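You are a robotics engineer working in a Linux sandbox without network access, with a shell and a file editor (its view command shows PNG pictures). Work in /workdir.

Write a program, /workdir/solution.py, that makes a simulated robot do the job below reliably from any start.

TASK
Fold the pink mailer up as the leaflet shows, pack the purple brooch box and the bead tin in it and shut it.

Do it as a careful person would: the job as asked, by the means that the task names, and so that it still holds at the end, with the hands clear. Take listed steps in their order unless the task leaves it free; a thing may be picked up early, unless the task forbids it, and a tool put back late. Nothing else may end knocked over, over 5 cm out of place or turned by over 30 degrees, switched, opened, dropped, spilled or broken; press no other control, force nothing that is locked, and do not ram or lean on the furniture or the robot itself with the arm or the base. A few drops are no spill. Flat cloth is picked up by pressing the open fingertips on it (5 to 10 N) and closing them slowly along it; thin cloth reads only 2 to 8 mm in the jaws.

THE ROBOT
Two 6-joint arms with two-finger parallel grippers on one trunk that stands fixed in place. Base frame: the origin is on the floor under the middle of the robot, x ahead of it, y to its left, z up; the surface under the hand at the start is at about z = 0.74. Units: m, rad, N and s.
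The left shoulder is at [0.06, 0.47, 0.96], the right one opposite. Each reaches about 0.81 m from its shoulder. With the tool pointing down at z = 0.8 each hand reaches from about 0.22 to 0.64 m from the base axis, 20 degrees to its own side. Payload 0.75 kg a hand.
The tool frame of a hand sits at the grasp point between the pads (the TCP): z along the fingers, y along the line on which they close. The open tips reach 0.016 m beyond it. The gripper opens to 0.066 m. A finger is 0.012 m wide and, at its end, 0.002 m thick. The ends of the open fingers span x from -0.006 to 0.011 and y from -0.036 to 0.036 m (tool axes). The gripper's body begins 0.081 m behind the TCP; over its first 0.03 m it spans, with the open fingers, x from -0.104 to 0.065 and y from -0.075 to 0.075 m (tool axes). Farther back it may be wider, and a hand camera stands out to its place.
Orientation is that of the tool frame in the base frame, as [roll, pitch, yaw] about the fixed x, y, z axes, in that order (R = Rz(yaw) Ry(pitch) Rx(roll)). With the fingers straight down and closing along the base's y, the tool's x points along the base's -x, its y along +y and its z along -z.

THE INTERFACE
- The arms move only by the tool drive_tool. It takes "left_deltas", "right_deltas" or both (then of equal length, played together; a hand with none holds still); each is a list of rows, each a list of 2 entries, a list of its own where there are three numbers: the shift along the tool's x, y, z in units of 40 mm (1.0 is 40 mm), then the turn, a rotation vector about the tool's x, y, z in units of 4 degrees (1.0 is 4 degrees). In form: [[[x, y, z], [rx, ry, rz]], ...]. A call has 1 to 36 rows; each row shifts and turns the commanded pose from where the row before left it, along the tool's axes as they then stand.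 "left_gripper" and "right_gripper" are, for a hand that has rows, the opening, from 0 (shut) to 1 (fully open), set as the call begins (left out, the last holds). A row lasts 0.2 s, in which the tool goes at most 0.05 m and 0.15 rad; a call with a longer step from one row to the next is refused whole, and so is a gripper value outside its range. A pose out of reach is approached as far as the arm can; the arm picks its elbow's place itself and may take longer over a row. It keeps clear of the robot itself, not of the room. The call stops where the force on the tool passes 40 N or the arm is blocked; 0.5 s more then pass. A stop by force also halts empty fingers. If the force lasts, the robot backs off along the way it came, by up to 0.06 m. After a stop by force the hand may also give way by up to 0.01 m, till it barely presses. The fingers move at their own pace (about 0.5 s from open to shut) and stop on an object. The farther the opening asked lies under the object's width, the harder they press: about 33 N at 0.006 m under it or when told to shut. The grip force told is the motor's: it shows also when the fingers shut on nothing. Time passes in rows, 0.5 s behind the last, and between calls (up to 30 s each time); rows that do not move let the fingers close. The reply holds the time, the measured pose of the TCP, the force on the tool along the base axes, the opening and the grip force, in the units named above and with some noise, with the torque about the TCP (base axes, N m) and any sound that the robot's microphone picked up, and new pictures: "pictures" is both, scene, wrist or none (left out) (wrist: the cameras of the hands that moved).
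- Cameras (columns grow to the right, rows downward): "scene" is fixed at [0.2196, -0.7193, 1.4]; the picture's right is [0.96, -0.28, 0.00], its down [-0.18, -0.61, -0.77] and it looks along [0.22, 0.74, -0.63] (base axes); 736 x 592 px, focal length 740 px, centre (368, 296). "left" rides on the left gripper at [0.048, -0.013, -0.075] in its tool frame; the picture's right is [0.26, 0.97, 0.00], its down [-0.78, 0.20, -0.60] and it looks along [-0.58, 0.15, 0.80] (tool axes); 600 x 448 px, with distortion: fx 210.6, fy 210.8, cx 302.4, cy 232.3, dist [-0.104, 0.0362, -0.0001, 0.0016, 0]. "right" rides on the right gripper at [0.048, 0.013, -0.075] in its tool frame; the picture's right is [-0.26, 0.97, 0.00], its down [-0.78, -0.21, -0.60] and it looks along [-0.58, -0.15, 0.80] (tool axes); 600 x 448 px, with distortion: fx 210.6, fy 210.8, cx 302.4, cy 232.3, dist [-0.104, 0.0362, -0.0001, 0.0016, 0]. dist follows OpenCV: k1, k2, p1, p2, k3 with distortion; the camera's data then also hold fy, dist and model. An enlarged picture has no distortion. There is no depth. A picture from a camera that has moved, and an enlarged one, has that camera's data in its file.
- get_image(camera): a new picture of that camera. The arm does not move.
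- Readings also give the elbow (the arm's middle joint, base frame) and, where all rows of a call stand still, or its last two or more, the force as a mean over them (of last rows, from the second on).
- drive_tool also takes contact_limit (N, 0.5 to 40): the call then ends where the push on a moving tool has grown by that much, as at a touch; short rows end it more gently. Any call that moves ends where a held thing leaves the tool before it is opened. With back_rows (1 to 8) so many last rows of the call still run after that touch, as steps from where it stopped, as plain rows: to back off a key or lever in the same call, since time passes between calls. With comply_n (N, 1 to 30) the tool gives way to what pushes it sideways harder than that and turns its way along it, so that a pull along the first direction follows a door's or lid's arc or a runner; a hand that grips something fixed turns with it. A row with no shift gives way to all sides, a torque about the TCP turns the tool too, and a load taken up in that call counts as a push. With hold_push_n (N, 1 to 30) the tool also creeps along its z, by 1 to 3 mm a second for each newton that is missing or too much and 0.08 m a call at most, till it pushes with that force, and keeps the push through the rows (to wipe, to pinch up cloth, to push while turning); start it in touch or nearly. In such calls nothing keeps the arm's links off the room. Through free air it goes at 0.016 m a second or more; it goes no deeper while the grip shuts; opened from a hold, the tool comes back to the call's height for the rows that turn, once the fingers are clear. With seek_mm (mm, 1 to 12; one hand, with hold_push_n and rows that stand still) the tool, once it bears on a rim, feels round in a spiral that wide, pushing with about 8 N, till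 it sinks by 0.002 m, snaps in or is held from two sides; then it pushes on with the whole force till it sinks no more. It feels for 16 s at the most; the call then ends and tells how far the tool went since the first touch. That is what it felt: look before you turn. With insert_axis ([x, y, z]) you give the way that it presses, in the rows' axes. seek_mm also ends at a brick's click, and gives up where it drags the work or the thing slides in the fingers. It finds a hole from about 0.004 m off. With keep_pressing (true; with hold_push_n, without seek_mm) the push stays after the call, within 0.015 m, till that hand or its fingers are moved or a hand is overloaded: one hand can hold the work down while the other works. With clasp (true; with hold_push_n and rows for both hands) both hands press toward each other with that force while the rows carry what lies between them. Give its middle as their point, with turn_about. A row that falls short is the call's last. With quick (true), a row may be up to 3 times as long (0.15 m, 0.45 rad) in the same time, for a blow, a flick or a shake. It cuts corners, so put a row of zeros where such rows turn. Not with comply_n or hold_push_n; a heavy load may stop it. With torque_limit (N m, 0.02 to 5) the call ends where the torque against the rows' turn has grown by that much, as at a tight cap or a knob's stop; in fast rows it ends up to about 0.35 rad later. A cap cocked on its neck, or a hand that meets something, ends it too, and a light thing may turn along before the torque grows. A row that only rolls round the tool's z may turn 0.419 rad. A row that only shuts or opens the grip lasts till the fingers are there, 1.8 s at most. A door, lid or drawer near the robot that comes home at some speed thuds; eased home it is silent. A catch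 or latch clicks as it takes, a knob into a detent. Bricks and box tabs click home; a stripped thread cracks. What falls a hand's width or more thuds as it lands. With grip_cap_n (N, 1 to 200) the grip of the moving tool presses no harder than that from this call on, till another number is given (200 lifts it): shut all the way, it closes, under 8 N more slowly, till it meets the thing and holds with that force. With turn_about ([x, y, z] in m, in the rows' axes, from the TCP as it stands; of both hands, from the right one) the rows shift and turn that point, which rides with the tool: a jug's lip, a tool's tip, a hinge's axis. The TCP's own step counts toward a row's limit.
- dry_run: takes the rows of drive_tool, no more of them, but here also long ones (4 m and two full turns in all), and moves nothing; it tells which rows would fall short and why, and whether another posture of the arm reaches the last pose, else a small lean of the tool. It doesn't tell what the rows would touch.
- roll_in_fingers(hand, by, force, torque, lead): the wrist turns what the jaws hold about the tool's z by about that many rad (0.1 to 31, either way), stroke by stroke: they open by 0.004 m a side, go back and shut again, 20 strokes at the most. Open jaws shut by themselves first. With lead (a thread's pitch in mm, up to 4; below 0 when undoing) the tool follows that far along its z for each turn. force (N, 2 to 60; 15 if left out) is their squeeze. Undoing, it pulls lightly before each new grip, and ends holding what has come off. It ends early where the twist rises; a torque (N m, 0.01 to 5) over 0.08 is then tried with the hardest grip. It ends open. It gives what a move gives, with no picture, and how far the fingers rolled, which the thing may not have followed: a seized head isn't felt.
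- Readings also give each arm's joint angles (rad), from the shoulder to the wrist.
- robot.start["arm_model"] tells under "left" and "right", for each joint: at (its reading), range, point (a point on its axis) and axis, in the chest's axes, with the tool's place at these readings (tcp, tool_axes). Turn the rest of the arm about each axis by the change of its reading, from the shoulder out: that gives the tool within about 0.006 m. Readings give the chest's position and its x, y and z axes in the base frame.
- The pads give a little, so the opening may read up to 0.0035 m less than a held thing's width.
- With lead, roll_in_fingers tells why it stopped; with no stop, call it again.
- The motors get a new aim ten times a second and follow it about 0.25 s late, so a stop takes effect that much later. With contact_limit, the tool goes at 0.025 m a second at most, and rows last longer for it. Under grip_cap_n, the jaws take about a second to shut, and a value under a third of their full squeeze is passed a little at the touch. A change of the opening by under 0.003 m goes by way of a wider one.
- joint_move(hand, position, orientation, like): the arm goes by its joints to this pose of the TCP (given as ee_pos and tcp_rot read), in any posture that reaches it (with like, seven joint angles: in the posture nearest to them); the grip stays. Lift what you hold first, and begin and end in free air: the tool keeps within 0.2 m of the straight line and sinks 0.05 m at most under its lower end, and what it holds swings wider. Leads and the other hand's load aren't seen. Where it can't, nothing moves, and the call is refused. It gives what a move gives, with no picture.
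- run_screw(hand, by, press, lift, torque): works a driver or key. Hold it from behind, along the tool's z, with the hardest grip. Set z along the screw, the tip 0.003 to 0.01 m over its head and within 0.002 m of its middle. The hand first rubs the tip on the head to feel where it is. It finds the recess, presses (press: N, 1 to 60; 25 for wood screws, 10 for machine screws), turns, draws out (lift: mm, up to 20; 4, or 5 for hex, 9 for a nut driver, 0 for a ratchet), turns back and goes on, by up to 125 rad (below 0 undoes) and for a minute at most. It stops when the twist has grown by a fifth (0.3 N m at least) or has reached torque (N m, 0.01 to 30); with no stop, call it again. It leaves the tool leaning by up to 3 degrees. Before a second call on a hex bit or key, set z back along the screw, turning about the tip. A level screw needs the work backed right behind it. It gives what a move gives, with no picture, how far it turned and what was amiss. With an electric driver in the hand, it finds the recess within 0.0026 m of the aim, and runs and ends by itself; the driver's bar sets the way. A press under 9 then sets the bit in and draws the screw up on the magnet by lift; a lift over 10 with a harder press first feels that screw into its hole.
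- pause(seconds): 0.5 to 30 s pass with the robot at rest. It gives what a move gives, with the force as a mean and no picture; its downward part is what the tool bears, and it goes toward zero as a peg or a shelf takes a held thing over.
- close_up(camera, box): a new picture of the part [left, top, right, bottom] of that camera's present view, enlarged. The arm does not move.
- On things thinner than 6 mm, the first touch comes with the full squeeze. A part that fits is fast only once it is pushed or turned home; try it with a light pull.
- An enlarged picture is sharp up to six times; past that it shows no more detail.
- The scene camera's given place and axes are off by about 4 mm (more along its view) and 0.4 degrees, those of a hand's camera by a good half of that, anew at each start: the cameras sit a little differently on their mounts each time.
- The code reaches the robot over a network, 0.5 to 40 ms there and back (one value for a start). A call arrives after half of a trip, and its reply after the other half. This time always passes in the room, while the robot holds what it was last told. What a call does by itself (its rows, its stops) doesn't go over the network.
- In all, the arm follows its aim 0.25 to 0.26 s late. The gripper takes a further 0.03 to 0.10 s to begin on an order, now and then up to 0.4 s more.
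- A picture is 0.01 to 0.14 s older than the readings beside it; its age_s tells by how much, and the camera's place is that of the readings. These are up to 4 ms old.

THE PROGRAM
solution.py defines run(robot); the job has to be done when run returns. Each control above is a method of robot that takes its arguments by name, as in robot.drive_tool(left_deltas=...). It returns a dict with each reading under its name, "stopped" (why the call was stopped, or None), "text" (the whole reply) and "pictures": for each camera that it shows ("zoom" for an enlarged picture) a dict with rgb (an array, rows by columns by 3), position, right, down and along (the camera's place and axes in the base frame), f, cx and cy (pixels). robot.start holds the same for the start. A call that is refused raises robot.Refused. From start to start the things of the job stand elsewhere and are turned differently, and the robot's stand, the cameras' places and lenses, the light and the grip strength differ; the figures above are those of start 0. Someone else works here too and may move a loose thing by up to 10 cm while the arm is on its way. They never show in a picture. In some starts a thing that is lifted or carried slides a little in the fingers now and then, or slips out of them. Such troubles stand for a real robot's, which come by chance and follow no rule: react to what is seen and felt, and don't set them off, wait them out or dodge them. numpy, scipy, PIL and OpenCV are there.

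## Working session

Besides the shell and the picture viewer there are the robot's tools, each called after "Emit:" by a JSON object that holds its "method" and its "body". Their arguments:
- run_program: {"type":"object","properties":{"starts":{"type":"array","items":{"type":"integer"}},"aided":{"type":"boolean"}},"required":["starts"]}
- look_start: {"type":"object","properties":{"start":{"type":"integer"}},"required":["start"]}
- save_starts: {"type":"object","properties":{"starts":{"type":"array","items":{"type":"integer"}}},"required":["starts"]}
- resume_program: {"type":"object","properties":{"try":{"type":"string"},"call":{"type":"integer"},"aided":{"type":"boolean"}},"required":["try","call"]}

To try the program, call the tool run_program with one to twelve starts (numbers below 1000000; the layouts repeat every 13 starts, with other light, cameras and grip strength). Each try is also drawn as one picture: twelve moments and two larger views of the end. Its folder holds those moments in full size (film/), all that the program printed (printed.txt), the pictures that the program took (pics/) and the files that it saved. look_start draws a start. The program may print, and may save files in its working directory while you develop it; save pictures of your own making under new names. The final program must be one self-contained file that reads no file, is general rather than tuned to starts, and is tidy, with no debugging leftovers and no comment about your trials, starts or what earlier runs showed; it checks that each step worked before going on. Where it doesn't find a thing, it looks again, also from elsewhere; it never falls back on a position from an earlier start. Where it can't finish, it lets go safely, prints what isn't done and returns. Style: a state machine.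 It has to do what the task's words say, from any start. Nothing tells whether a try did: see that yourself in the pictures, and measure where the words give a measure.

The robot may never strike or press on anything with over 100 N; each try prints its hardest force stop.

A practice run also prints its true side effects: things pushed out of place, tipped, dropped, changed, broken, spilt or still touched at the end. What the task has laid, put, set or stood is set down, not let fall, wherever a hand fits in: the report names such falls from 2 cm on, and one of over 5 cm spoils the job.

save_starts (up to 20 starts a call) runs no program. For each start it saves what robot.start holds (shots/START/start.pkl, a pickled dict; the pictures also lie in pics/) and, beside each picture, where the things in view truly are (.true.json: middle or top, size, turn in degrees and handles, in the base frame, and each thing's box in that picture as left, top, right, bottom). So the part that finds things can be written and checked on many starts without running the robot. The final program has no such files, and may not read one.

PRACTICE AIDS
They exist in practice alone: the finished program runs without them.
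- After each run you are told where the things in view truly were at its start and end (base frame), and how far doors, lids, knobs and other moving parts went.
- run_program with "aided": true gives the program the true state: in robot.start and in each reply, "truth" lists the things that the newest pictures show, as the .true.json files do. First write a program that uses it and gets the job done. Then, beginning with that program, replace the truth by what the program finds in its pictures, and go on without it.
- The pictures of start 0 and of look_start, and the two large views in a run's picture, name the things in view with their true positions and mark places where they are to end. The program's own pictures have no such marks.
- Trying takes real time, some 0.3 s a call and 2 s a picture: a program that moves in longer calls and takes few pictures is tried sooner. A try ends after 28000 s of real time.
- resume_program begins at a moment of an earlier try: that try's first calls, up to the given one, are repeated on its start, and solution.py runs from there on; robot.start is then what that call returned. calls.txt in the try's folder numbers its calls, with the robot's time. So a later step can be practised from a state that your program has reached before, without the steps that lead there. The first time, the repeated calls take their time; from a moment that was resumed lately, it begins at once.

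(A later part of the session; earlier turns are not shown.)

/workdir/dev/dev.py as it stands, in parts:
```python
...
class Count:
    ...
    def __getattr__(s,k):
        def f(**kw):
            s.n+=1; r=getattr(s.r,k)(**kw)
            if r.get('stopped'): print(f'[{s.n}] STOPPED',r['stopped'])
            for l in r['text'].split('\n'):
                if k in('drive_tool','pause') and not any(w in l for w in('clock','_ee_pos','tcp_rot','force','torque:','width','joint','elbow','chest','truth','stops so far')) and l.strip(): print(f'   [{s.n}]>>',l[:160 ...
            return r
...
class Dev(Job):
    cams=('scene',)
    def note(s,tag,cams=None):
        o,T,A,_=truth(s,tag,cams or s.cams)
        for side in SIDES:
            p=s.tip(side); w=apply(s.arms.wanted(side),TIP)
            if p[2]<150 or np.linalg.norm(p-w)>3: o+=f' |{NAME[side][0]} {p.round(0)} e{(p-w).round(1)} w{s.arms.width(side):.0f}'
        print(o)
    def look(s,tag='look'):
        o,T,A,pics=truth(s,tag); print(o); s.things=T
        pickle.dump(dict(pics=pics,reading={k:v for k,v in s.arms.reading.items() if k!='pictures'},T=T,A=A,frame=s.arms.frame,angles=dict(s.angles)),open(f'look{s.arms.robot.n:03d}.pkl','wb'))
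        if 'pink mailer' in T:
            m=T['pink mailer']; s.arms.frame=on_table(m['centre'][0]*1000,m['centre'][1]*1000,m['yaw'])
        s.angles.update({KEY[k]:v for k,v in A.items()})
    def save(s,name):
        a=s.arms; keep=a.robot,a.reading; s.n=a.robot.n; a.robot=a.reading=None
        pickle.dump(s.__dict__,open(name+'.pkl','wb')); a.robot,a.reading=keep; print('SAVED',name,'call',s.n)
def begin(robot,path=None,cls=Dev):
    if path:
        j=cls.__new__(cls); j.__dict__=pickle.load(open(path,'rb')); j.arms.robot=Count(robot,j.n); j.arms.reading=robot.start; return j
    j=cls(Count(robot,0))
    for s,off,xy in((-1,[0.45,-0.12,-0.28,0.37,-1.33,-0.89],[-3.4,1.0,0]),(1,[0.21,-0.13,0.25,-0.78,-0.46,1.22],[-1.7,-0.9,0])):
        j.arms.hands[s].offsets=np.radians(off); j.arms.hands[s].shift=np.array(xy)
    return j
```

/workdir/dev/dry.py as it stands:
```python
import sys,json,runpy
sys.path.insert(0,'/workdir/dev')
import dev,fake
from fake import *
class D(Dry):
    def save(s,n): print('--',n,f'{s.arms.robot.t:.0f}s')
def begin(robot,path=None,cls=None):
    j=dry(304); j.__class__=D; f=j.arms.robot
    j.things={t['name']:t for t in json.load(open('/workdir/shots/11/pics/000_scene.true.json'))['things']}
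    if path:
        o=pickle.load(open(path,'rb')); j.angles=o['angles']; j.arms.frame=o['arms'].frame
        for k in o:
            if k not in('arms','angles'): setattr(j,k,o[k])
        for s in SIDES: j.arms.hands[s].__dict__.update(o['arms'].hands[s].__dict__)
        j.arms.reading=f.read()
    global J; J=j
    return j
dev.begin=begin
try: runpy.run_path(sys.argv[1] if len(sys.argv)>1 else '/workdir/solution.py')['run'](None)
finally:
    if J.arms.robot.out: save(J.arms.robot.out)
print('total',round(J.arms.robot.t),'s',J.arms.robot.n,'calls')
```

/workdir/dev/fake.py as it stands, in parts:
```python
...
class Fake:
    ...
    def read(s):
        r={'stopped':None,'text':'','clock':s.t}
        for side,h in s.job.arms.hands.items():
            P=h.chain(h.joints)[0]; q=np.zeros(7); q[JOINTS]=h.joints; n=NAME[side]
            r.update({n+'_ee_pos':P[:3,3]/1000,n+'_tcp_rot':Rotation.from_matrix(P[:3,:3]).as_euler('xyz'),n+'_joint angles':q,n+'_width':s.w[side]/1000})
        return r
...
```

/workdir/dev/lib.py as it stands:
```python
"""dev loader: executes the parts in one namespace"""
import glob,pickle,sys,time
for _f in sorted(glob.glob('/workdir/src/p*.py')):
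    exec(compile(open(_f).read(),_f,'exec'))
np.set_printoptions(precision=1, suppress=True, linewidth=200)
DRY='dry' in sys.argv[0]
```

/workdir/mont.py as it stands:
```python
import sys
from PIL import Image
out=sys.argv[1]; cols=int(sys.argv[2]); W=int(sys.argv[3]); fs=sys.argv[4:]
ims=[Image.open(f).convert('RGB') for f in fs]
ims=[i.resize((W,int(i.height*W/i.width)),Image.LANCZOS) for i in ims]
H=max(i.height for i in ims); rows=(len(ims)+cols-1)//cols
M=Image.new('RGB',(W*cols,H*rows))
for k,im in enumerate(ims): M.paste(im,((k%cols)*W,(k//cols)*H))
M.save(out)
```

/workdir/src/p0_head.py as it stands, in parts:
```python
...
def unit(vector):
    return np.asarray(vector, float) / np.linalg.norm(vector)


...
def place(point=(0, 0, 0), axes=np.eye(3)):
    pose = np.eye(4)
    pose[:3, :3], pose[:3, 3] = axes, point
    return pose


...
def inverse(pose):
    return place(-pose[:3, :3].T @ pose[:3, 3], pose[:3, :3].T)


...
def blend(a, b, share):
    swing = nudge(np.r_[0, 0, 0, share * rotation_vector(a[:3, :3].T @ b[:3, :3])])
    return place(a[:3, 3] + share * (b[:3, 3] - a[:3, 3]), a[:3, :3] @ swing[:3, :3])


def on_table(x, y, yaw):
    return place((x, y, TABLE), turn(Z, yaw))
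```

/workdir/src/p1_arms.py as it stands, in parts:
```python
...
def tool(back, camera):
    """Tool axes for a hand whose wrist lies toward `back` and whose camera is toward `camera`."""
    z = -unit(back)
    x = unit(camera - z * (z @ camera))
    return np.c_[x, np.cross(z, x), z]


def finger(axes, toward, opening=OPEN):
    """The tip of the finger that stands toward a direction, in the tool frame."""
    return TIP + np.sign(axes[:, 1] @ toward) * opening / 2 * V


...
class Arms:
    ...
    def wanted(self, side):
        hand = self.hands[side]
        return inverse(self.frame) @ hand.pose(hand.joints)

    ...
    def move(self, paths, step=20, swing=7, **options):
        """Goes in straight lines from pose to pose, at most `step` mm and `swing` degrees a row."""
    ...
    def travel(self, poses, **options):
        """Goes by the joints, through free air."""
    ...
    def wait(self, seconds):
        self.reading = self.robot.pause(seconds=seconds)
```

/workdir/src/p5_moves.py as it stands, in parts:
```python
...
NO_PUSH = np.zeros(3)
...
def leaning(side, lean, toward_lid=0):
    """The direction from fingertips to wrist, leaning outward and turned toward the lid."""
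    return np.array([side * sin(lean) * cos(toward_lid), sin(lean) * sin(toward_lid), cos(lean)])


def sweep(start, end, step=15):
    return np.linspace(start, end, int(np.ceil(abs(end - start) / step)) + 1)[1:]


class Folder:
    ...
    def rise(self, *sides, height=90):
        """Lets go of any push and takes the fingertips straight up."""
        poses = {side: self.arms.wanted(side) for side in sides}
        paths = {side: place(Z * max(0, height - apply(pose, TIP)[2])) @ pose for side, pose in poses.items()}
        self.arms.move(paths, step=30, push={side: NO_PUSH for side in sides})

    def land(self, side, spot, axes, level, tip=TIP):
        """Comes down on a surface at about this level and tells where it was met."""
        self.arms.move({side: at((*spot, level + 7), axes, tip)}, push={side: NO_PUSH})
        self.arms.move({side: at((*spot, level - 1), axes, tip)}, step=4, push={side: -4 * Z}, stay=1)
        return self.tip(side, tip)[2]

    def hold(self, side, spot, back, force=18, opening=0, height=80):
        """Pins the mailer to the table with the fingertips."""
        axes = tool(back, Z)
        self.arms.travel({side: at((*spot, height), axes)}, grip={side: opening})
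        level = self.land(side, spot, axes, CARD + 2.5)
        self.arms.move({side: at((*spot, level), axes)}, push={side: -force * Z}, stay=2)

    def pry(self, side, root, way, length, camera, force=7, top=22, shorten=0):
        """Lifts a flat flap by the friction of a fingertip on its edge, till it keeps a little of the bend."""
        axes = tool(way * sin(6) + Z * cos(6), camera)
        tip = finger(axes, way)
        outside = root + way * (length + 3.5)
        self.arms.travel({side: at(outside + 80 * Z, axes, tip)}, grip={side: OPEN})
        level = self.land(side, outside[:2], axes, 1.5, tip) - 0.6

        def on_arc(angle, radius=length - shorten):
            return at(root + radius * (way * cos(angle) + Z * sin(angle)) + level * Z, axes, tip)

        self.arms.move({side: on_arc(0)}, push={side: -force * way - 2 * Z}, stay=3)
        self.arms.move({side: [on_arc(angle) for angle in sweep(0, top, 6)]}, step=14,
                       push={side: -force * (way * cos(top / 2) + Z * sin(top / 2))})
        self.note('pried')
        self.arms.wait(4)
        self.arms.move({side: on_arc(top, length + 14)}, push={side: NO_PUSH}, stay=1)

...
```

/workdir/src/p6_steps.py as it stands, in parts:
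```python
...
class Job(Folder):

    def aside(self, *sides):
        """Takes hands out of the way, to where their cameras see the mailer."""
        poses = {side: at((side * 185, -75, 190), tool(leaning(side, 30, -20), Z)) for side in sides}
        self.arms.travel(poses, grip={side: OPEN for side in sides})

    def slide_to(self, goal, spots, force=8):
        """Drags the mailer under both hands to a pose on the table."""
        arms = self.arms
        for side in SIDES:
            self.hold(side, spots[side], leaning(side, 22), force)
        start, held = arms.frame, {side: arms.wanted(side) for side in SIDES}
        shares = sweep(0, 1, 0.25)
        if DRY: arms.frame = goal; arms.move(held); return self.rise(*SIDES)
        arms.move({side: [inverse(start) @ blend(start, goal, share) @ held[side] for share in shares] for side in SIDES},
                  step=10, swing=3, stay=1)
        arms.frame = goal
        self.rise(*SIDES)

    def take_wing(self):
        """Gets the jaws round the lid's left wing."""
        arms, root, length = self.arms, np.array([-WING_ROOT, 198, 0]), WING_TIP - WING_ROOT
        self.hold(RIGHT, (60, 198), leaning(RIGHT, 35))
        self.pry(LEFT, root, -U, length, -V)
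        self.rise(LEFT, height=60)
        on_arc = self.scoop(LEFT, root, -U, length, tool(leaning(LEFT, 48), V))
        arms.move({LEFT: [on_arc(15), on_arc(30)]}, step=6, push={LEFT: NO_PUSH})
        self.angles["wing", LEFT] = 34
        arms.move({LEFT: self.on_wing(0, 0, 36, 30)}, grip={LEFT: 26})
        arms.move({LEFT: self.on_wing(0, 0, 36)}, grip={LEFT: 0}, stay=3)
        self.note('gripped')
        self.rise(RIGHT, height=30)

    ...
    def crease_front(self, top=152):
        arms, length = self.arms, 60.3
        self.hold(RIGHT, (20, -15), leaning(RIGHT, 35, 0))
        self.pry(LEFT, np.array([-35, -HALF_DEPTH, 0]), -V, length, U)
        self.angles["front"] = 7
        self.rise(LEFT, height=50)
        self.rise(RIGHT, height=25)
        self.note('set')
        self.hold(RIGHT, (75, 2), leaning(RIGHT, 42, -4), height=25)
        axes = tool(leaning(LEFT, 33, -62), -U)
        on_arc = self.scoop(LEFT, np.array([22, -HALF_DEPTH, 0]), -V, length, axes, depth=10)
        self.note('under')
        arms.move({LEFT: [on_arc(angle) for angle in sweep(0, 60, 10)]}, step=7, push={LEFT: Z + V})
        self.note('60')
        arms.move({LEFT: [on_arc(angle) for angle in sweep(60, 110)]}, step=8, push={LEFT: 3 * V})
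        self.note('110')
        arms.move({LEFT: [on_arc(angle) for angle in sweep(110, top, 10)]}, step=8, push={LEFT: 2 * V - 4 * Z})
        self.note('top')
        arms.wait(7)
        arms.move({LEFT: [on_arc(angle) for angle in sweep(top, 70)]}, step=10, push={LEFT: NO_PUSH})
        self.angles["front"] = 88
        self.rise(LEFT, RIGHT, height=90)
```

```bash
cd /workdir; ls runs/026_start11 runs/026_start11/film; sed -n '55,66p' runs/026_start11/calls.txt | cut -c1-400; python3 mont.py v/a.png 3 520 runs/026_start11/s047.jpg runs/026_start11/s052.jpg runs/026_start11/s053.jpg runs/026_start11/s054.jpg runs/026_start11/film/09*.png runs/026_start11/film/10*.png
```

```text
runs/026_start11:
a.pkl
b.pkl
calls.txt
film
film.png
look054.pkl
look068.pkl
pics
printed.txt
s042.jpg
s047.jpg
s052.jpg
s053.jpg
s054.jpg
s066.jpg
s067.jpg
s068.jpg
solution.py

runs/026_start11/film:
00_13s.png
01_24s.png
02_35s.png
03_42s.png
04_52s.png
05_62s.png
06_76s.png
07_82s.png
08_87s.png
09_93s.png
10_102s.png
11_110s.png
55 89.2 s drive_tool
56 90.5 s drive_tool
57 91.6 s drive_tool
58 92.8 s drive_tool
59 94.3 s drive_tool
60 95.6 s drive_tool
61 96.8 s drive_tool
62 97.9 s drive_tool
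63 99.3 s drive_tool
64 100.4 s drive_tool
65 102.1 s drive_tool
66 102.1 s get_image
```

View /workdir/v/a.png

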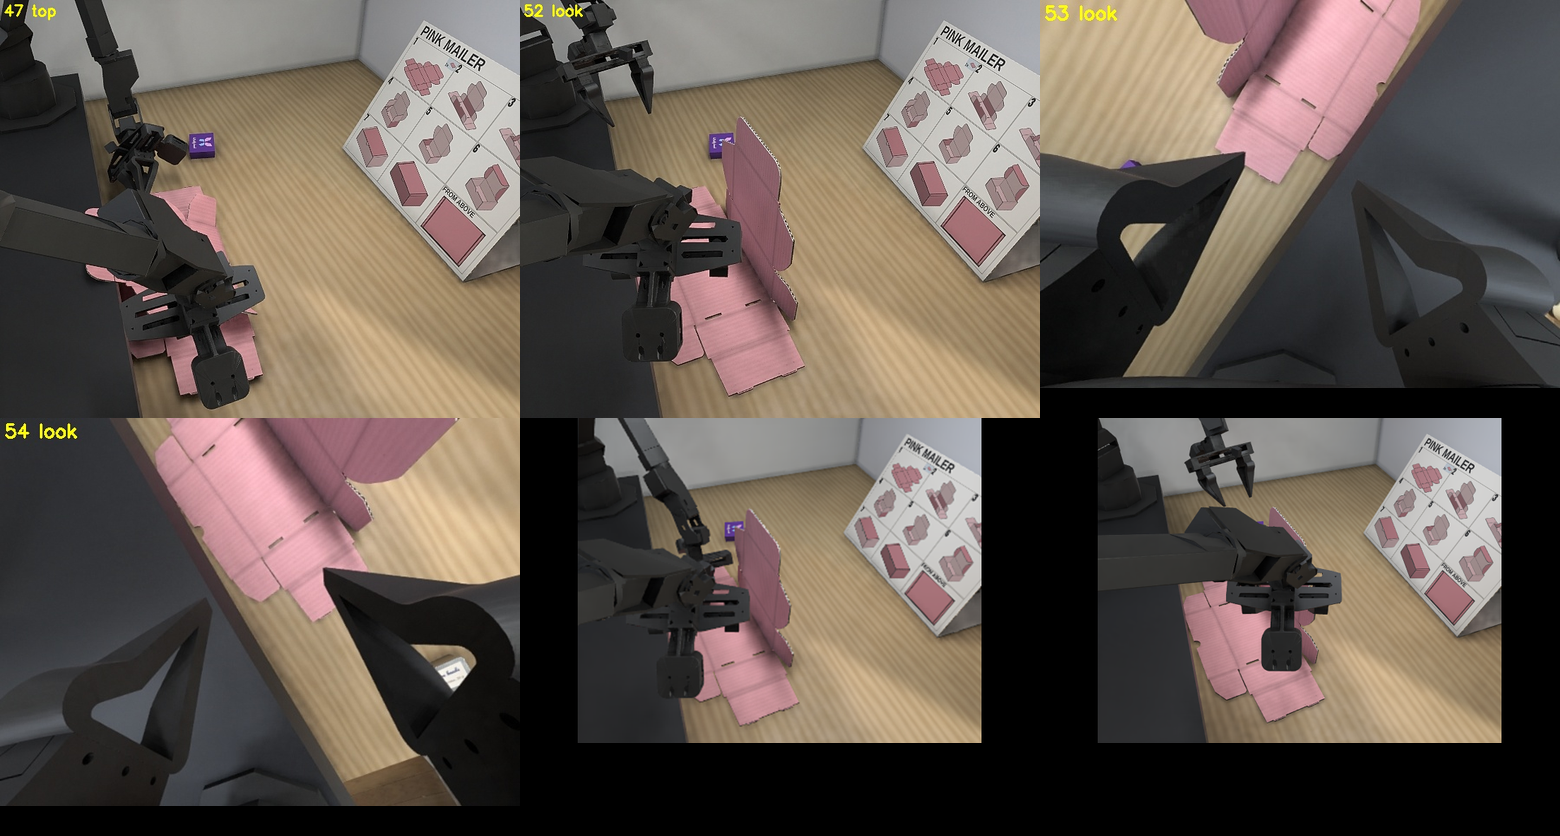

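```bash
cd /workdir; python3 - <<'E'
import re
s=open('dev/dev.py').read()
s=s.replace("""            if r.get('stopped'): print""","""            if 'clock' in r:
                with open('log.txt','a') as g: g.write(f"{s.n} {r['clock']:.0f}s "+' | '.join(f"{h[0]} p{(np.array(r[h+'_ee_pos'])*1000-(0,0,740)).round().astype(int)} F{np.array(r[h+'_contact_force']).round().astype(int)} q{np.degrees(np.array(r[h+'_joint angles'])[JOINTS]).round().astype(int)} w{r[h+'_width']*1000:.1f}" for h in('left','right')).replace('  ',' ').replace('  ',' ')+'\\n')
            if r.get('stopped'): print""")
open('dev/dev.py','w').write(s)
E
cat > solution.py <<'E'
import sys
sys.path.insert(0,'/workdir/dev')
from dev import *
def run(robot):
    j=begin(robot,'/workdir/runs/026_start11/a.pkl'); a=j.arms
    for s in SIDES: j.hold(s,(s*75,-25),leaning(s,22),8)
    for k in range(6):
        a.move({s:place(8*V)@a.wanted(s) for s in SIDES},step=8); j.note('drag')
    j.rise(*SIDES)
E
python3 dev/dry.py
```

```text
12s  Lrail/Lwing=5
12s  Lrail/lid=7 Lrail/Lwing=-1 Rrail/lid=7 Rrail/Rwing=-0
13s  Lrail/lid=7 Lrail/Lwing=-1 Rrail/lid=7 Rrail/Rwing=-1
14s  Lrail/Lwing=0 Rrail/Rwing=-0
14s  Lrail/lid=7 Lrail/Lwing=-1 Rrail/lid=7 Rrail/Rwing=-0
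15s rise:33 Lrail/lid=7 Lrail/Lwing=-0 Rrail/lid=7 Rrail/Rwing=-1
total 15 s 15 calls
```

Emit:
{"method": "resume_program", "body": {"try": "026_start11", "call": 54, "aided": true}}

```text
start 11: the program ran to its end; ended at 104 s after 21 calls; force stops 0; side effects: none; picture: runs/027_start11/film.png
truly, at the start (base frame, m): pink mailer middle [0.304, 0.0, 0.741], turned -88.0 degrees; purple brooch box middle [0.402, 0.331, 0.749], turned -103.0 degrees; pink mailer inside top [0.308, 0.001, 0.743], turned -88.0 degrees; bead tin middle [0.474, -0.226, 0.748], turned 56.0 degrees; pink mailer right outer wall middle [0.31, -0.128, 0.741], turned to 0.0 degrees (shut 90.0, open 0.0); pink mailer right wall top middle [0.311, -0.162, 0.741], turned to 0.0 degrees (shut 90.0, open 0.0); pink mailer right back ear middle [0.4, -0.118, 0.741], turned to 0.0 degrees (shut 90.0, open 0.0); pink mailer right inner wall middle [0.313, -0.196, 0.741], turned to 0.0 degrees (shut 90.0, open 0.0); pink mailer right front ear middle [0.219, -0.126, 0.741], turned to -0.0 degrees (shut 90.0, open 0.0); pink mailer left back ear middle [0.39, 0.126, 0.741], turned to 0.0 degrees (shut 90.0, open 0.0); pink mailer left inner wall middle [0.296, 0.196, 0.741], turned to 0.0 degrees (shut 90.0, open 0.0); pink mailer left wall top middle [0.297, 0.163, 0.741], turned to 0.0 degrees (shut 90.0, open 0.0); pink mailer back wall middle [0.397, 0.004, 0.741], turned to -0.0 degrees (shut 90.0, open 0.0); pink mailer left outer wall middle [0.299, 0.129, 0.741], turned to 0.0 degrees (shut 90.0, open 0.0); pink mailer right lid wing middle [0.493, -0.101, 0.741], turned to 0.0 degrees (shut 90.0, open 0.0); pink mailer front wall middle [0.213, -0.004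, 0.741], turned to 0.0 degrees (shut 90.0, open 0.0)
truly, at the end (base frame, m): pink mailer middle [0.332, -0.022, 0.741], turned -83.0 degrees; pink mailer inside top [0.336, -0.021, 0.743], turned -83.0 degrees; bead tin middle [0.397, -0.424, 0.748], turned 0.0 degrees; pink mailer left lid wing middle [0.396, 0.096, 0.862], turned to 2.8 degrees (shut 90.0, open 0.0); pink mailer right lid wing middle [0.423, -0.121, 0.862], turned to 0.2 degrees (shut 90.0, open 0.0); pink mailer left outer wall middle [0.317, 0.106, 0.742], turned to 0.2 degrees (shut 90.0, open 0.0); pink mailer right outer wall middle [0.347, -0.15, 0.742], turned to 0.2 degrees (shut 90.0, open 0.0); pink mailer lid middle [0.41, -0.012, 0.861], turned to 1.8 degrees (shut 90.0, open 0.0); pink mailer right back ear middle [0.417, -0.134, 0.769], turned to -12.6 degrees (shut 90.0, open 0.0); pink mailer back wall middle [0.398, -0.014, 0.772], turned to 80.8 degrees (shut 90.0, open 0.0); pink mailer left wall top middle [0.313, 0.14, 0.742], turned to 0.3 degrees (shut 90.0, open 0.0); pink mailer right wall top middle [0.351, -0.183, 0.742], turned to -0.1 degrees (shut 90.0, open 0.0); pink mailer right front ear middle [0.256, -0.154, 0.742], turned to 0.3 degrees (shut 90.0, open 0.0); pink mailer left front ear middle [0.227, 0.089, 0.743], turned to 1.0 degrees (shut 90.0, open 0.0); pink mailer left inner wall middle [0.309, 0.173, 0.742], turned to 0.3 degrees (shut 90.0, open 0.0); pink mailer front wall middle [0.241, -0.032, 0.742], turned to 1.1 degrees (shut 90.0, open 0.0)
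truly, parts that move: pink mailer right outer wall turns from 90 (shut) to 0 (open) degrees: 0 at the start, 0 to 0.6 on the way, 0.2 at the end; pink mailer right wall top turns from 90 (shut) to 0 (open) degrees: 0 at the start, -0.1 to 0 on the way, -0.1 at the end; pink mailer right back ear turns from 90 (shut) to 0 (open) degrees: 0 at the start, -29.5 to 0.1 on the way, -12.6 at the end; pink mailer right inner wall turns from 90 (shut) to 0 (open) degrees: 0 at the start, -0.1 to 0 on the way, -0.1 at the end; pink mailer right front ear turns from 90 (shut) to 0 (open) degrees: -0 at the start, -0 to 0.3 on the way, 0.3 at the end; pink mailer left back ear turns from 90 (shut) to 0 (open) degrees: 0 at the start, -29.5 to 0.1 on the way, -12.5 at the end; pink mailer left inner wall turns from 90 (shut) to 0 (open) degrees: 0 at the start, -0.1 to 0.4 on the way, 0.3 at the end; pink mailer left wall top turns from 90 (shut) to 0 (open) degrees: 0 at the start, 0 to 0.5 on the way, 0.3 at the end
[64 98s] drag: M=299,-23,-85 bw=83 lbe=-13 rbe=-13 |l [-77. -23.   4.] e[-1.9 -6.2 -0.1] w0 |r [ 76. -24.   5.] e[ 1.2 -7.  -0.3] w0
[66 99s] drag: M=299,-23,-85 bw=83 lbe=-13 rbe=-13 |l [-76. -23.   4.] e[ -1.5 -13.9  -0.2] w0 |r [ 76. -24.   5.] e[  1.1 -14.7  -0.7] w0
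[68 100s] drag: M=307,-22,-84 bw=82 lbe=-13 rbe=-13 |l [-75. -16.   5.] e[  0.2 -15.3   0.1] w0 |r [ 74. -13.   5.] e[ -0.7 -12.1  -0.4] w0
[70 101s] drag: M=315,-22,-84 bw=82 lbe=-13 rbe=-13 |l [-72.  -9.   5.] e[  2.8 -16.4   0.1] w0 |r [74. -5.  5.] e[ -1.  -11.5  -0.4] w0
[72 102s] drag: M=322,-22,-83 bw=81 lbe=-12 rbe=-13 |l [-71.  -3.   5.] e[  3.6 -17.9   0.4] w0 |r [73.  4.  5.] e[ -1.8 -11.1  -0.3] w0
[74 102s] drag: M=330,-22,-83 bw=81 lbe=-12 rbe=-13 |l [-70.   5.   5.] e[  5.2 -18.3   0.2] w0 |r [73. 13.  5.] e[ -2.1 -10.3  -0.4] w0
```

```bash
cd /workdir; cat runs/027*/log.txt
```

```text
55 89s l p[270 64 91] F[-4 7 2] q[ 59 22 109 18 32 141] w0.2 | r p[ 234 -196 204] F[ 2 2 -6] q[ 51 -17 137 19 34 144] w66.1
56 90s l p[270 64 22] F[ 2 -2 4] q[ 58 32 110 26 22 132] w0.2 | r p[ 234 -196 204] F[ 2 2 -7] q[ 51 -17 137 19 34 144] w66.1
57 92s l p[270 65 15] F[-1 6 15] q[ 58 32 110 28 21 130] w0.2 | r p[ 234 -196 204] F[ 1 2 -6] q[ 51 -17 137 19 34 144] w66.1
58 93s l p[270 65 15] F[ 0 1 12] q[ 58 32 110 27 21 130] w0.2 | r p[ 234 -196 204] F[ 2 2 -6] q[ 51 -17 137 19 34 144] w66.1
59 94s l p[270 65 15] F[ 0 0 12] q[ 58 32 110 27 21 130] w0.2 | r p[ 283 -107 95] F[-6 -6 1] q[ 51 19 115 29 34 113] w0.0
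60 96s l p[270 65 15] F[ 1 1 11] q[ 58 32 110 27 21 130] w0.2 | r p[ 285 -107 28] F[3 2 5] q[ 51 28 116 39 25 101] w0.0
61 97s l p[270 65 15] F[ 0 0 10] q[ 58 32 110 27 21 130] w0.2 | r p[ 284 -107 20] F[-4 -5 11] q[ 51 30 116 41 23 99] w0.0
62 98s l p[270 65 15] F[ 0 2 11] q[ 58 32 110 27 21 130] w0.2 | r p[ 284 -107 20] F[1 2 3] q[ 51 30 116 41 23 99] w0.0
63 98s l p[270 65 15] F[-8 8 15] q[ 58 33 109 28 23 129] w0.2 | r p[ 285 -107 19] F[-11 -11 17] q[ 51 30 115 40 25 100] w0.0
65 99s l p[271 64 15] F[-13 15 21] q[ 58 33 109 28 24 128] w0.2 | r p[ 285 -107 19] F[-15 -16 23] q[ 51 30 114 39 26 100] w0.0
67 100s l p[278 63 16] F[-12 12 19] q[ 57 34 108 28 25 128] w0.2 | r p[ 296 -104 19] F[-14 -15 20] q[ 50 31 112 38 27 100] w0.0
69 101s l p[285 61 16] F[-11 10 19] q[ 56 34 106 28 25 127] w0.2 | r p[ 304 -103 19] F[-12 -10 16] q[ 49 32 111 38 28 100] w0.0
71 102s l p[291 61 16] F[-13 9 18] q[ 56 35 105 28 26 126] w0.2 | r p[ 312 -102 19] F[-12 -11 15] q[ 48 32 110 37 29 100] w0.0
73 102s l p[299 60 16] F[-12 10 20] q[ 55 35 104 28 27 125] w0.2 | r p[ 321 -100 19] F[-12 -12 16] q[ 47 33 108 36 30 100] w0.0
75 104s l p[317 68 103] F[ 2 -1 -7] q[ 53 24 103 19 37 135] w0.2 | r p[ 332 -101 106] F[-1 0 -6] q[ 46 22 106 27 40 112] w0.0
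```

```bash
cd /workdir; python3 - <<'E'
s=open('src/p6_steps.py').read()
a=s.index('    def aside(');b=s.index('    def take_wing')
s=s[:a]+'''    def aside(self, *sides):
        """Takes hands out of the way, to where their cameras see the mailer."""
        poses = {side: at((side * 125, -75, 220), tool((side * 0.35, -0.45, 1), V)) for side in sides}
        self.arms.travel(poses, grip={side: OPEN for side in sides})

    def slide_to(self, goal, spots, force=4):
        """Drags the mailer under both hands to a pose on the table."""
        arms = self.arms
        for side in SIDES:
            self.hold(side, spots[side], leaning(side, 15), force)
        start, held = arms.frame, {side: arms.wanted(side) for side in SIDES}
        paths = {side: [inverse(start) @ blend(start, goal, share) @ held[side] for share in sweep(0, 1, 0.25)]
                 for side in SIDES}
        push = {side: force * (unit(paths[side][-1][:3, 3] - held[side][:3, 3]) - Z) for side in SIDES}
        arms.move(paths, step=8, swing=3, push=push, stay=1)
        self.note('slid')
        arms.frame = goal
        self.rise(*SIDES)

'''+s[b:]
s=s.replace('-V, length, U)','-V, length, -U)').replace('np.array([-35, -HALF_DEPTH, 0])','np.array([-55, -HALF_DEPTH, 0])').replace('self.hold(RIGHT, (20, -15), leaning(RIGHT, 35, 0))','self.hold(RIGHT, (5, -15), leaning(RIGHT, 35, 0))')
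open('src/p6_steps.py','w').write(s)
E
cat > solution.py <<'E'
import sys
sys.path.insert(0,'/workdir/dev')
from dev import *
def run(robot):
    j=begin(robot,'/workdir/runs/026_start11/a.pkl')
    j.slide_to(on_table(415,0,-90),{s:(s*75,-38) for s in SIDES}); j.aside(*SIDES); j.look(); j.save('b')
    j.crease_front(); j.aside(*SIDES); j.look(); j.save('c')
E
python3 dev/dry.py
```

```text
3s slide_to:14>hold:45 Lrail/platform=7
4s slide_to:14>hold:45 Lrail/platform=1
5s slide_to:14>hold:46 Lrail/platform=1
14s slide_to:19 Lrail/platform=9 Lrail/lid=-1 Lrail/Lwing=-1 Rrail/lid=-1 Rrail/Rwing=-1 Lfinger/lid=-1 Lfinger/Lwing=-1 Lfinger/Lback ear=-1 Lroot/lid=4 Lroot/Lwing=-1 Lfinger/back=-1 Lcam/lid=-1 Lcam/Lwing=-1 Lbody/Lwing=-1 Rroot/lid=-1 Rroot/Rwing=-1 Lbody/lid=6 Rfinger/back=-1 Rfinger/lid=-1 Rfinger/Rwing=-1 Rfinger/Rback ear=-0 Rcam/lid=-1 Lbrk/Lwing=0 Rbody/lid=-1 Rbody/Rwing=-1 Rbody/tuck=1 Rbrk/Rwing=-1
-- b 24s
41s crease_front:77>pry:54 hands=13
42s crease_front:77>pry:54 hands=5
43s crease_front:77>pry:59 hands=5
45s crease_front:77>pry:60 hands=10
52s crease_front:82>hold:44 Rrail/Rwing=1
53s crease_front:82>hold:45 Rrail/Rwing=2
54s crease_front:82>hold:45 Rrail/Rwing=4
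55s crease_front:82>hold:46 Rrail/Rwing=6
58s crease_front:84>scoop:71 Lfinger/front=5
59s crease_front:84>scoop:71 Lfinger/front=7
60s crease_front:84>scoop:76 Lfinger/front=-1
63s crease_front:86 Lfinger/front=-1
78s crease_front:95>rise:33 Rrail/Rwing=2
-- c 87s
total 87 s 42 calls
```

```bash
cd /workdir; python3 - <<'E'
s=open('src/p5_moves.py').read()
s+='''
    def get_under(self, side, root, way, length, axes, force=7, top=22, depth=12):
        """Pries a flat flap up by the friction on its edge, so that it keeps a little of the bend, and
        slides the finger under it. Gives the poses that carry the finger round the crease."""
        arms, tip = self.arms, finger(axes, way)
        outside = root + way * (length + 4)
        arms.travel({side: at(outside + 70 * Z, axes, tip)}, grip={side: OPEN})
        level = self.land(side, outside[:2], axes, 2, tip)

        def on_arc(angle, radius=length - depth):
            return at(root + radius * (way * cos(angle) + Z * sin(angle)) + (level - 0.5) * Z, axes, tip)

        arms.move({side: on_arc(0, length)}, push={side: -force * way - 2 * Z}, stay=3)
        arms.move({side: [on_arc(angle, length) for angle in sweep(0, top, 6)]}, step=14,
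                  push={side: -force * (way * cos(top / 2) + Z * sin(top / 2))})
        self.note('pried')
        arms.wait(3)
        arms.move({side: [on_arc(top - 6, length + 10), on_arc(2, length + 8)]}, step=8, push={side: NO_PUSH})
        self.note('set')
        arms.move({side: on_arc(0, length + 6)}, push={side: -Z})
        arms.move({side: on_arc(0)}, step=4, push={side: -2 * way})
        return on_arc
'''
open('src/p5_moves.py','w').write(s)
s=open('src/p6_steps.py').read()
a=s.index('        self.hold(RIGHT, (5, -15)');b=s.index("        self.note('under')")
s=s[:a]+'''        self.hold(RIGHT, (68, 0), leaning(RIGHT, 42, -4))
        axes = tool(leaning(LEFT, 30, -62), -U)
        on_arc = self.get_under(LEFT, np.array([24, -HALF_DEPTH, 0]), -V, length, axes, depth=10)
'''+s[b:]
open('src/p6_steps.py','w').write(s)
E
sed -i 's/-38/-28/' solution.py; python3 dev/dry.py | cut -c1-150
```

```text
4s slide_to:14>hold:45 Lrail/platform=11
5s slide_to:14>hold:46 Lrail/platform=11
14s slide_to:19 Lrail/lid=-1 Lrail/Lwing=-1 Rrail/lid=-1 Rrail/Rwing=-1 Lroot/Lwing=-1 Lfinger/lid=-1 Lfinger/Lwing=-1 Lfinger/Lback ear=-1 Lroot/lid=
-- b 24s
34s crease_front:76>hold:45 Rrail/Rwing=2
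36s crease_front:76>hold:45 Rrail/Rwing=2
37s crease_front:76>hold:46 Rrail/Rwing=2
69s crease_front:89>rise:33 Rrail/Rwing=4
-- c 78s
total 78 s 34 calls
```

Emit:
{"method": "resume_program", "body": {"try": "026_start11", "call": 54, "aided": true}}

```text
start 11: the program ran to its end; ended at 167 s after 47 calls; force stops 0; side effects: none; picture: runs/028_start11/film.png
truly, at the start (base frame, m): pink mailer middle [0.304, 0.0, 0.741], turned -88.0 degrees; purple brooch box middle [0.402, 0.331, 0.749], turned -103.0 degrees; pink mailer inside top [0.308, 0.001, 0.743], turned -88.0 degrees; bead tin middle [0.474, -0.226, 0.748], turned 56.0 degrees; pink mailer right outer wall middle [0.31, -0.128, 0.741], turned to 0.0 degrees (shut 90.0, open 0.0); pink mailer right wall top middle [0.311, -0.162, 0.741], turned to 0.0 degrees (shut 90.0, open 0.0); pink mailer right back ear middle [0.4, -0.118, 0.741], turned to 0.0 degrees (shut 90.0, open 0.0); pink mailer right inner wall middle [0.313, -0.196, 0.741], turned to 0.0 degrees (shut 90.0, open 0.0); pink mailer right front ear middle [0.219, -0.126, 0.741], turned to -0.0 degrees (shut 90.0, open 0.0); pink mailer left back ear middle [0.39, 0.126, 0.741], turned to 0.0 degrees (shut 90.0, open 0.0); pink mailer left inner wall middle [0.296, 0.196, 0.741], turned to 0.0 degrees (shut 90.0, open 0.0); pink mailer left wall top middle [0.297, 0.163, 0.741], turned to 0.0 degrees (shut 90.0, open 0.0); pink mailer back wall middle [0.397, 0.004, 0.741], turned to -0.0 degrees (shut 90.0, open 0.0); pink mailer left outer wall middle [0.299, 0.129, 0.741], turned to 0.0 degrees (shut 90.0, open 0.0); pink mailer right lid wing middle [0.493, -0.101, 0.741], turned to 0.0 degrees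 (shut 90.0, open 0.0); pink mailer front wall middle [0.213, -0.004, 0.741], turned to 0.0 degrees (shut 90.0, open 0.0)
truly, at the end (base frame, m): pink mailer middle [0.412, -0.008, 0.742], turned -95.0 degrees; purple brooch box middle [0.402, 0.331, 0.749], turned -103.0 degrees; pink mailer inside top [0.416, -0.009, 0.743], turned -95.0 degrees; bead tin middle [0.397, -0.424, 0.748], turned 0.0 degrees; pink mailer right lid wing middle [0.489, -0.126, 0.861], turned to 0.1 degrees (shut 90.0, open 0.0); pink mailer left lid wing middle [0.509, 0.093, 0.861], turned to 2.8 degrees (shut 90.0, open 0.0); pink mailer right front ear middle [0.31, -0.121, 0.742], turned to 0.1 degrees (shut 90.0, open 0.0); pink mailer left front ear middle [0.333, 0.122, 0.742], turned to 0.9 degrees (shut 90.0, open 0.0); pink mailer tuck flap middle [0.518, -0.018, 0.944], turned to -1.2 degrees (shut 90.0, open 0.0); pink mailer lid middle [0.499, -0.016, 0.859], turned to 1.8 degrees (shut 90.0, open 0.0); pink mailer right outer wall middle [0.4, -0.137, 0.742], turned to 0.1 degrees (shut 90.0, open 0.0); pink mailer right wall top middle [0.396, -0.17, 0.742], turned to -0.0 degrees (shut 90.0, open 0.0); pink mailer left outer wall middle [0.424, 0.12, 0.742], turned to -0.0 degrees (shut 90.0, open 0.0); pink mailer right inner wall middle [0.393, -0.203, 0.742], turned to -0.1 degrees (shut 90.0, open 0.0); pink mailer left wall top middle [0.427, 0.154, 0.742], turned to 0.5 degrees (shut 90.0, open 0.0); pink mailer right back ear middle [0.474, -0.136, 0.768], turned to -12.5 degrees (shut 90.0, open 0.0)
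truly, parts that move: pink mailer right outer wall turns from 90 (shut) to 0 (open) degrees: 0 at the start, 0 to 0.1 on the way, 0.1 at the end; pink mailer right wall top turns from 90 (shut) to 0 (open) degrees: 0 at the start, -0.1 to 0 on the way, -0 at the end; pink mailer right back ear turns from 90 (shut) to 0 (open) degrees: 0 at the start, -12.6 to 0 on the way, -12.5 at the end; pink mailer right inner wall turns from 90 (shut) to 0 (open) degrees: 0 at the start, -0.1 to 0 on the way, -0.1 at the end; pink mailer right front ear turns from 90 (shut) to 0 (open) degrees: -0 at the start, -0 to 0.1 on the way, 0.1 at the end; pink mailer left back ear turns from 90 (shut) to 0 (open) degrees: 0 at the start, -12.6 to 0 on the way, -12.5 at the end; pink mailer left inner wall turns from 90 (shut) to 0 (open) degrees: 0 at the start, 0 to 0.4 on the way, 0.3 at the end; pink mailer left wall top turns from 90 (shut) to 0 (open) degrees: 0 at the start, 0 to 0.5 on the way, 0.5 at the end
[64 102s] slid: M=400,-5,-91 bw=76 l=2 lbe=-13 llw=3 rbe=-13 |l [-91. 101.   5.] e[-1.3  4.6  1.3] w0 |r [62. 89.  5.] e[2.5 5.7 0.3] w0
[70 112s] look: M=400,-4,-91 bw=77 l=2 llw=3 rbe=-13
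SAVED b call 70
[81 132s] pried: M=413,-7,-95 bw=76 l=2 rbe=-13 |l [ 11. -63.  42.] e[-12.7  25.2   2.9] w66 |r [71.  6.  6.] e[3.1 5.8 0.1] w0
[84 138s] set: M=413,-7,-95 bw=76 l=2 lbe=-12 rbe=-13 |l [ 22. -99.  18.] e[-1.7  1.3 -0.5] w66 |r [71.  6.  6.] e[3.2 5.7 0.1] w0
[87 140s] under: M=413,-7,-95 bw=76 l=2 lbe=-12 rbe=-13 |l [ 27. -88.  17.] e[ 3.  -5.2  1.1] w66 |r [71.  6.  6.] e[ 3.3  5.7 -0. ] w0
[89 142s] 60: M=413,-7,-95 bw=76 l=2 llw=3 rbe=-12 |l [ 23. -54.  64.] e[-0.5  3.6  3.9] w66 |r [71.  6.  6.] e[ 3.4  5.7 -0. ] w0
[91 145s] 110: M=413,-7,-95 bw=76 l=2 llw=3 rbe=-12 |l [18. -5. 63.] e[-6.4 10.3 -0.1] w66 |r [71.  6.  6.] e[ 3.4  5.7 -0. ] w0
[93 146s] top: M=413,-7,-95 bw=76 l=2 lbe=-12 llw=3 rbe=-12 |l [14. 17. 33.] e[-10.    4.5  -7.4] w66 |r [71.  6.  6.] e[3.4 5.7 0.1] w0
[101 167s] look: M=412,-8,-95 bw=77 l=2 llw=3 rbe=-12
SAVED c call 101
```

```bash
cd /workdir; python3 - <<'E'
s=open('src/p5_moves.py').read()
s=s.replace('''    def pry(self''','''    def work(self, side, path, push, **options):
        """Moves one hand against the card while the other, which holds the mailer, braces against its push."""
        arms = self.arms
        brace = np.r_[-push[:2], arms.hands[-side].push[2]]
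        return arms.move({side: path, -side: arms.wanted(-side)}, push={side: push, -side: brace}, **options)

    def pry(self''')
a=s.index("        arms.move({side: on_arc(0, length)}")
s=s[:a]+'''        self.work(side, on_arc(0, length), -force * way - 2 * Z, stay=4)
        self.note('touch')
        self.work(side, [on_arc(angle, length) for angle in sweep(0, top, 6)],
                  -force * (way * cos(top / 2) + Z * sin(top / 2)), step=14)
        self.note('pried')
        arms.wait(3)
        self.work(side, [on_arc(top - 6, length + 10), on_arc(2, length + 8)], NO_PUSH, step=8)
        self.note('set')
        arms.move({side: on_arc(0, length + 6)}, push={side: -Z})
        arms.move({side: on_arc(0)}, step=4, push={side: -2 * way})
        return on_arc
'''
s=s.replace('axes, force=7, top=22, depth=12','axes, force=5, top=22, depth=12').replace('force=18, opening','force=20, opening')
open('src/p5_moves.py','w').write(s)
s=open('src/p6_steps.py').read()
s=s.replace('spots, force=4','spots, force=7').replace('force * (unit(paths','force * (0.45 * unit(paths')
a=s.index("        arms.move({LEFT: [on_arc(angle) for angle in sweep(0, 60, 10)]}")
s=s[:a]+'''        self.work(LEFT, [on_arc(angle) for angle in sweep(0, 60, 10)], Z + V, step=7)
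        self.note('60')
        self.work(LEFT, [on_arc(angle) for angle in sweep(60, 110)], 3 * V, step=8)
        self.note('110')
        self.work(LEFT, [on_arc(angle) for angle in sweep(110, top, 10)], 2 * V - 4 * Z, step=8)
        self.note('top')
        arms.wait(7)
        self.work(LEFT, [on_arc(angle) for angle in sweep(top, 70)], NO_PUSH, step=10)
        self.angles["front"] = 88
        self.rise(LEFT, RIGHT, height=90)
'''
open('src/p6_steps.py','w').write(s)
s=open('dev/dev.py').read()
s=s.replace("cams=('scene',)\n","cams=('scene','left')\n")
open('dev/dev.py','w').write(s)
E
python3 dev/dry.py | cut -c1-150; python3 mont.py v/a.png 3 520 runs/028_start11/s{068,069,070,081,099,100}.jpg
```

```text
4s slide_to:14>hold:45 Lrail/platform=11
5s slide_to:14>hold:46 Lrail/platform=11
14s slide_to:19 Lrail/lid=-1 Lrail/Lwing=-1 Rrail/lid=-1 Rrail/Rwing=-1 Lroot/Lwing=-1 Lfinger/lid=-1 Lfinger/Lwing=-1 Lfinger/Lback ear=-1 Lroot/lid=
-- b 24s
35s crease_front:76>hold:45 Rrail/Rwing=2
36s crease_front:76>hold:45 Rrail/Rwing=2
37s crease_front:76>hold:46 Rrail/Rwing=2
44s crease_front:78>get_under:98 Rrail/Rwing=2
45s crease_front:78>get_under:100 Rrail/Rwing=2
50s crease_front:78>get_under:104 Rrail/Rwing=2
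54s crease_front:80>work:52 Rrail/Rwing=2
56s crease_front:82>work:52 Rrail/Rwing=2
58s crease_front:84>work:52 Rrail/Rwing=2
68s crease_front:87>work:52 Rrail/Rwing=2
69s crease_front:89>rise:33 Rrail/Rwing=4
-- c 78s
total 78 s 34 calls
```

Emit:
{"method": "resume_program", "body": {"try": "026_start11", "call": 54, "aided": true}}

```text
start 11: the program ran to its end; ended at 165 s after 56 calls; force stops 1, the hardest at 40 N; side effects: none; picture: runs/029_start11/film.png
truly, at the start (base frame, m): pink mailer middle [0.304, 0.0, 0.741], turned -88.0 degrees; purple brooch box middle [0.402, 0.331, 0.749], turned -103.0 degrees; pink mailer inside top [0.308, 0.001, 0.743], turned -88.0 degrees; bead tin middle [0.474, -0.226, 0.748], turned 56.0 degrees; pink mailer right outer wall middle [0.31, -0.128, 0.741], turned to 0.0 degrees (shut 90.0, open 0.0); pink mailer right wall top middle [0.311, -0.162, 0.741], turned to 0.0 degrees (shut 90.0, open 0.0); pink mailer right back ear middle [0.4, -0.118, 0.741], turned to 0.0 degrees (shut 90.0, open 0.0); pink mailer right inner wall middle [0.313, -0.196, 0.741], turned to 0.0 degrees (shut 90.0, open 0.0); pink mailer right front ear middle [0.219, -0.126, 0.741], turned to -0.0 degrees (shut 90.0, open 0.0); pink mailer left back ear middle [0.39, 0.126, 0.741], turned to 0.0 degrees (shut 90.0, open 0.0); pink mailer left inner wall middle [0.296, 0.196, 0.741], turned to 0.0 degrees (shut 90.0, open 0.0); pink mailer left wall top middle [0.297, 0.163, 0.741], turned to 0.0 degrees (shut 90.0, open 0.0); pink mailer back wall middle [0.397, 0.004, 0.741], turned to -0.0 degrees (shut 90.0, open 0.0); pink mailer left outer wall middle [0.299, 0.129, 0.741], turned to 0.0 degrees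 (shut 90.0, open 0.0); pink mailer right lid wing middle [0.493, -0.101, 0.741], turned to 0.0 degrees (shut 90.0, open 0.0); pink mailer front wall middle [0.213, -0.004, 0.741], turned to 0.0 degrees (shut 90.0, open 0.0)
truly, at the end (base frame, m): pink mailer middle [0.307, -0.021, 0.742], turned -85.0 degrees; purple brooch box middle [0.402, 0.331, 0.749], turned -103.0 degrees; pink mailer inside top [0.311, -0.021, 0.743], turned -85.0 degrees; bead tin middle [0.397, -0.424, 0.748], turned 0.0 degrees; pink mailer right lid wing middle [0.394, -0.123, 0.863], turned to 0.1 degrees (shut 90.0, open 0.0); pink mailer tuck flap middle [0.394, -0.013, 0.948], turned to -1.3 degrees (shut 90.0, open 0.0); pink mailer right front ear middle [0.228, -0.151, 0.742], turned to 0.2 degrees (shut 90.0, open 0.0); pink mailer lid middle [0.383, -0.014, 0.861], turned to 1.8 degrees (shut 90.0, open 0.0); pink mailer left lid wing middle [0.372, 0.095, 0.863], turned to 2.8 degrees (shut 90.0, open 0.0); pink mailer right outer wall middle [0.319, -0.15, 0.742], turned to 0.1 degrees (shut 90.0, open 0.0); pink mailer right wall top middle [0.322, -0.183, 0.742], turned to -0.1 degrees (shut 90.0, open 0.0); pink mailer right inner wall middle [0.325, -0.216, 0.742], turned to -0.1 degrees (shut 90.0, open 0.0); pink mailer right back ear middle [0.389, -0.136, 0.77], turned to -12.5 degrees (shut 90.0, open 0.0); pink mailer front wall middle [0.215, -0.03, 0.742], turned to 0.8 degrees (shut 90.0, open 0.0); pink mailer back wall middle [0.372, -0.015, 0.772], turned to 81.7 degrees (shut 90.0, open 0.0); pink mailer left front ear middle [0.205, 0.092, 0.742], turned to 1.1 degrees (shut 90.0, open 0.0)
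truly, parts that move: pink mailer right outer wall turns from 90 (shut) to 0 (open) degrees: 0 at the start, 0 to 0.2 on the way, 0.1 at the end; pink mailer right wall top turns from 90 (shut) to 0 (open) degrees: 0 at the start, -0.1 to 0 on the way, -0.1 at the end; pink mailer right back ear turns from 90 (shut) to 0 (open) degrees: 0 at the start, -12.6 to 0 on the way, -12.5 at the end; pink mailer right inner wall turns from 90 (shut) to 0 (open) degrees: 0 at the start, -0.1 to 0 on the way, -0.1 at the end; pink mailer right front ear turns from 90 (shut) to 0 (open) degrees: -0 at the start, -0 to 0.2 on the way, 0.2 at the end; pink mailer left back ear turns from 90 (shut) to 0 (open) degrees: 0 at the start, -12.6 to 0 on the way, -12.5 at the end; pink mailer left inner wall turns from 90 (shut) to 0 (open) degrees: 0 at the start, 0 to 0.4 on the way, 0.3 at the end; pink mailer left wall top turns from 90 (shut) to 0 (open) degrees: 0 at the start, 0 to 0.5 on the way, 0.5 at the end
[63] STOPPED stopped in row 4 (right hand): the force on the tool passed its limit at 40 N (the readings are from after the stop); the commanded pose is now the measured one
[65 99s] slid: M=307,-21,-85 bw=82 lbe=-13 rbe=-13 |l [-78. -20.   4.] e[0. 0. 0.] w0 |r [ 73. -20.   5.] e[0. 0. 0.] w0
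[71 109s] look: M=307,-21,-85 bw=82 l=2 lbe=-13 llw=3 rbe=-13
SAVED b call 71
   [77]>> left hand out of reach, approached as far as the arm can: row 13 (row 13: the arm would meet the robot's body; short by 0.014 m and 0.07 rad)
   [78]>> left hand out of reach, approached as far as the arm can: row 1 (row 1: the arm would meet the robot's body; short by 0.019 m and 0.0 rad)
   [79]>> left hand out of reach, approached as far as the arm can: row 1 (row 1: the arm would meet the robot's body; short by 0.005 m and 0.0 rad)
[82 129s] touch: M=308,-19,-85 bw=82 l=2 llw=3 rbe=-13 |l [ 21. -61. 173.] e[-2.8 31.8 82.7] w66 |r [70. -2.  6.] e[ 1.8 -1.6 -0.1] w0
[85 130s] pried: M=308,-19,-85 bw=82 l=2 lbe=-12 llw=3 rbe=-13 |l [ 22. -57. 197.] e[-2.5 31.4 84.2] w66 |r [70. -2.  6.] e[ 1.9 -1.8 -0.1] w0
[89 135s] set: M=307,-19,-85 bw=82 l=2 lbe=-12 rbe=-13 |l [ 20. -90. 173.] e[-4.4 10.1 79.7] w66 |r [70. -2.  6.] e[ 2.  -2.2  0.1] w0
[93 137s] under: M=307,-19,-85 bw=82 l=2 llw=3 rbe=-13 |l [ 20. -65. 173.] e[-3.6 17.6 82.8] w66 |r [70. -2.  6.] e[ 2.1 -2.2  0. ] w0
[96 140s] 60: M=307,-19,-85 bw=82 l=2 lbe=-12 rbe=-13 |l [ 28. -44. 221.] e[ 4.3 13.  87.2] w66 |r [70. -2.  6.] e[ 2.  -2.2  0. ] w0
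[99 143s] 110: M=307,-19,-85 bw=82 l=2 llw=3 rbe=-12 |l [ 25.   7. 222.] e[ 0.5 21.5 83.9] w66 |r [70. -2.  6.] e[ 2.1 -2.2  0.2] w0
[102 144s] top: M=307,-19,-85 bw=82 l=2 llw=3 rbe=-12 |l [ 26.  30. 196.] e[ 2.1 18.  82. ] w66 |r [70. -2.  6.] e[ 2.1 -2.2  0.2] w0
[110 165s] look: M=307,-21,-85 bw=82 l=2 llw=3 rbe=-12
SAVED c call 110
```

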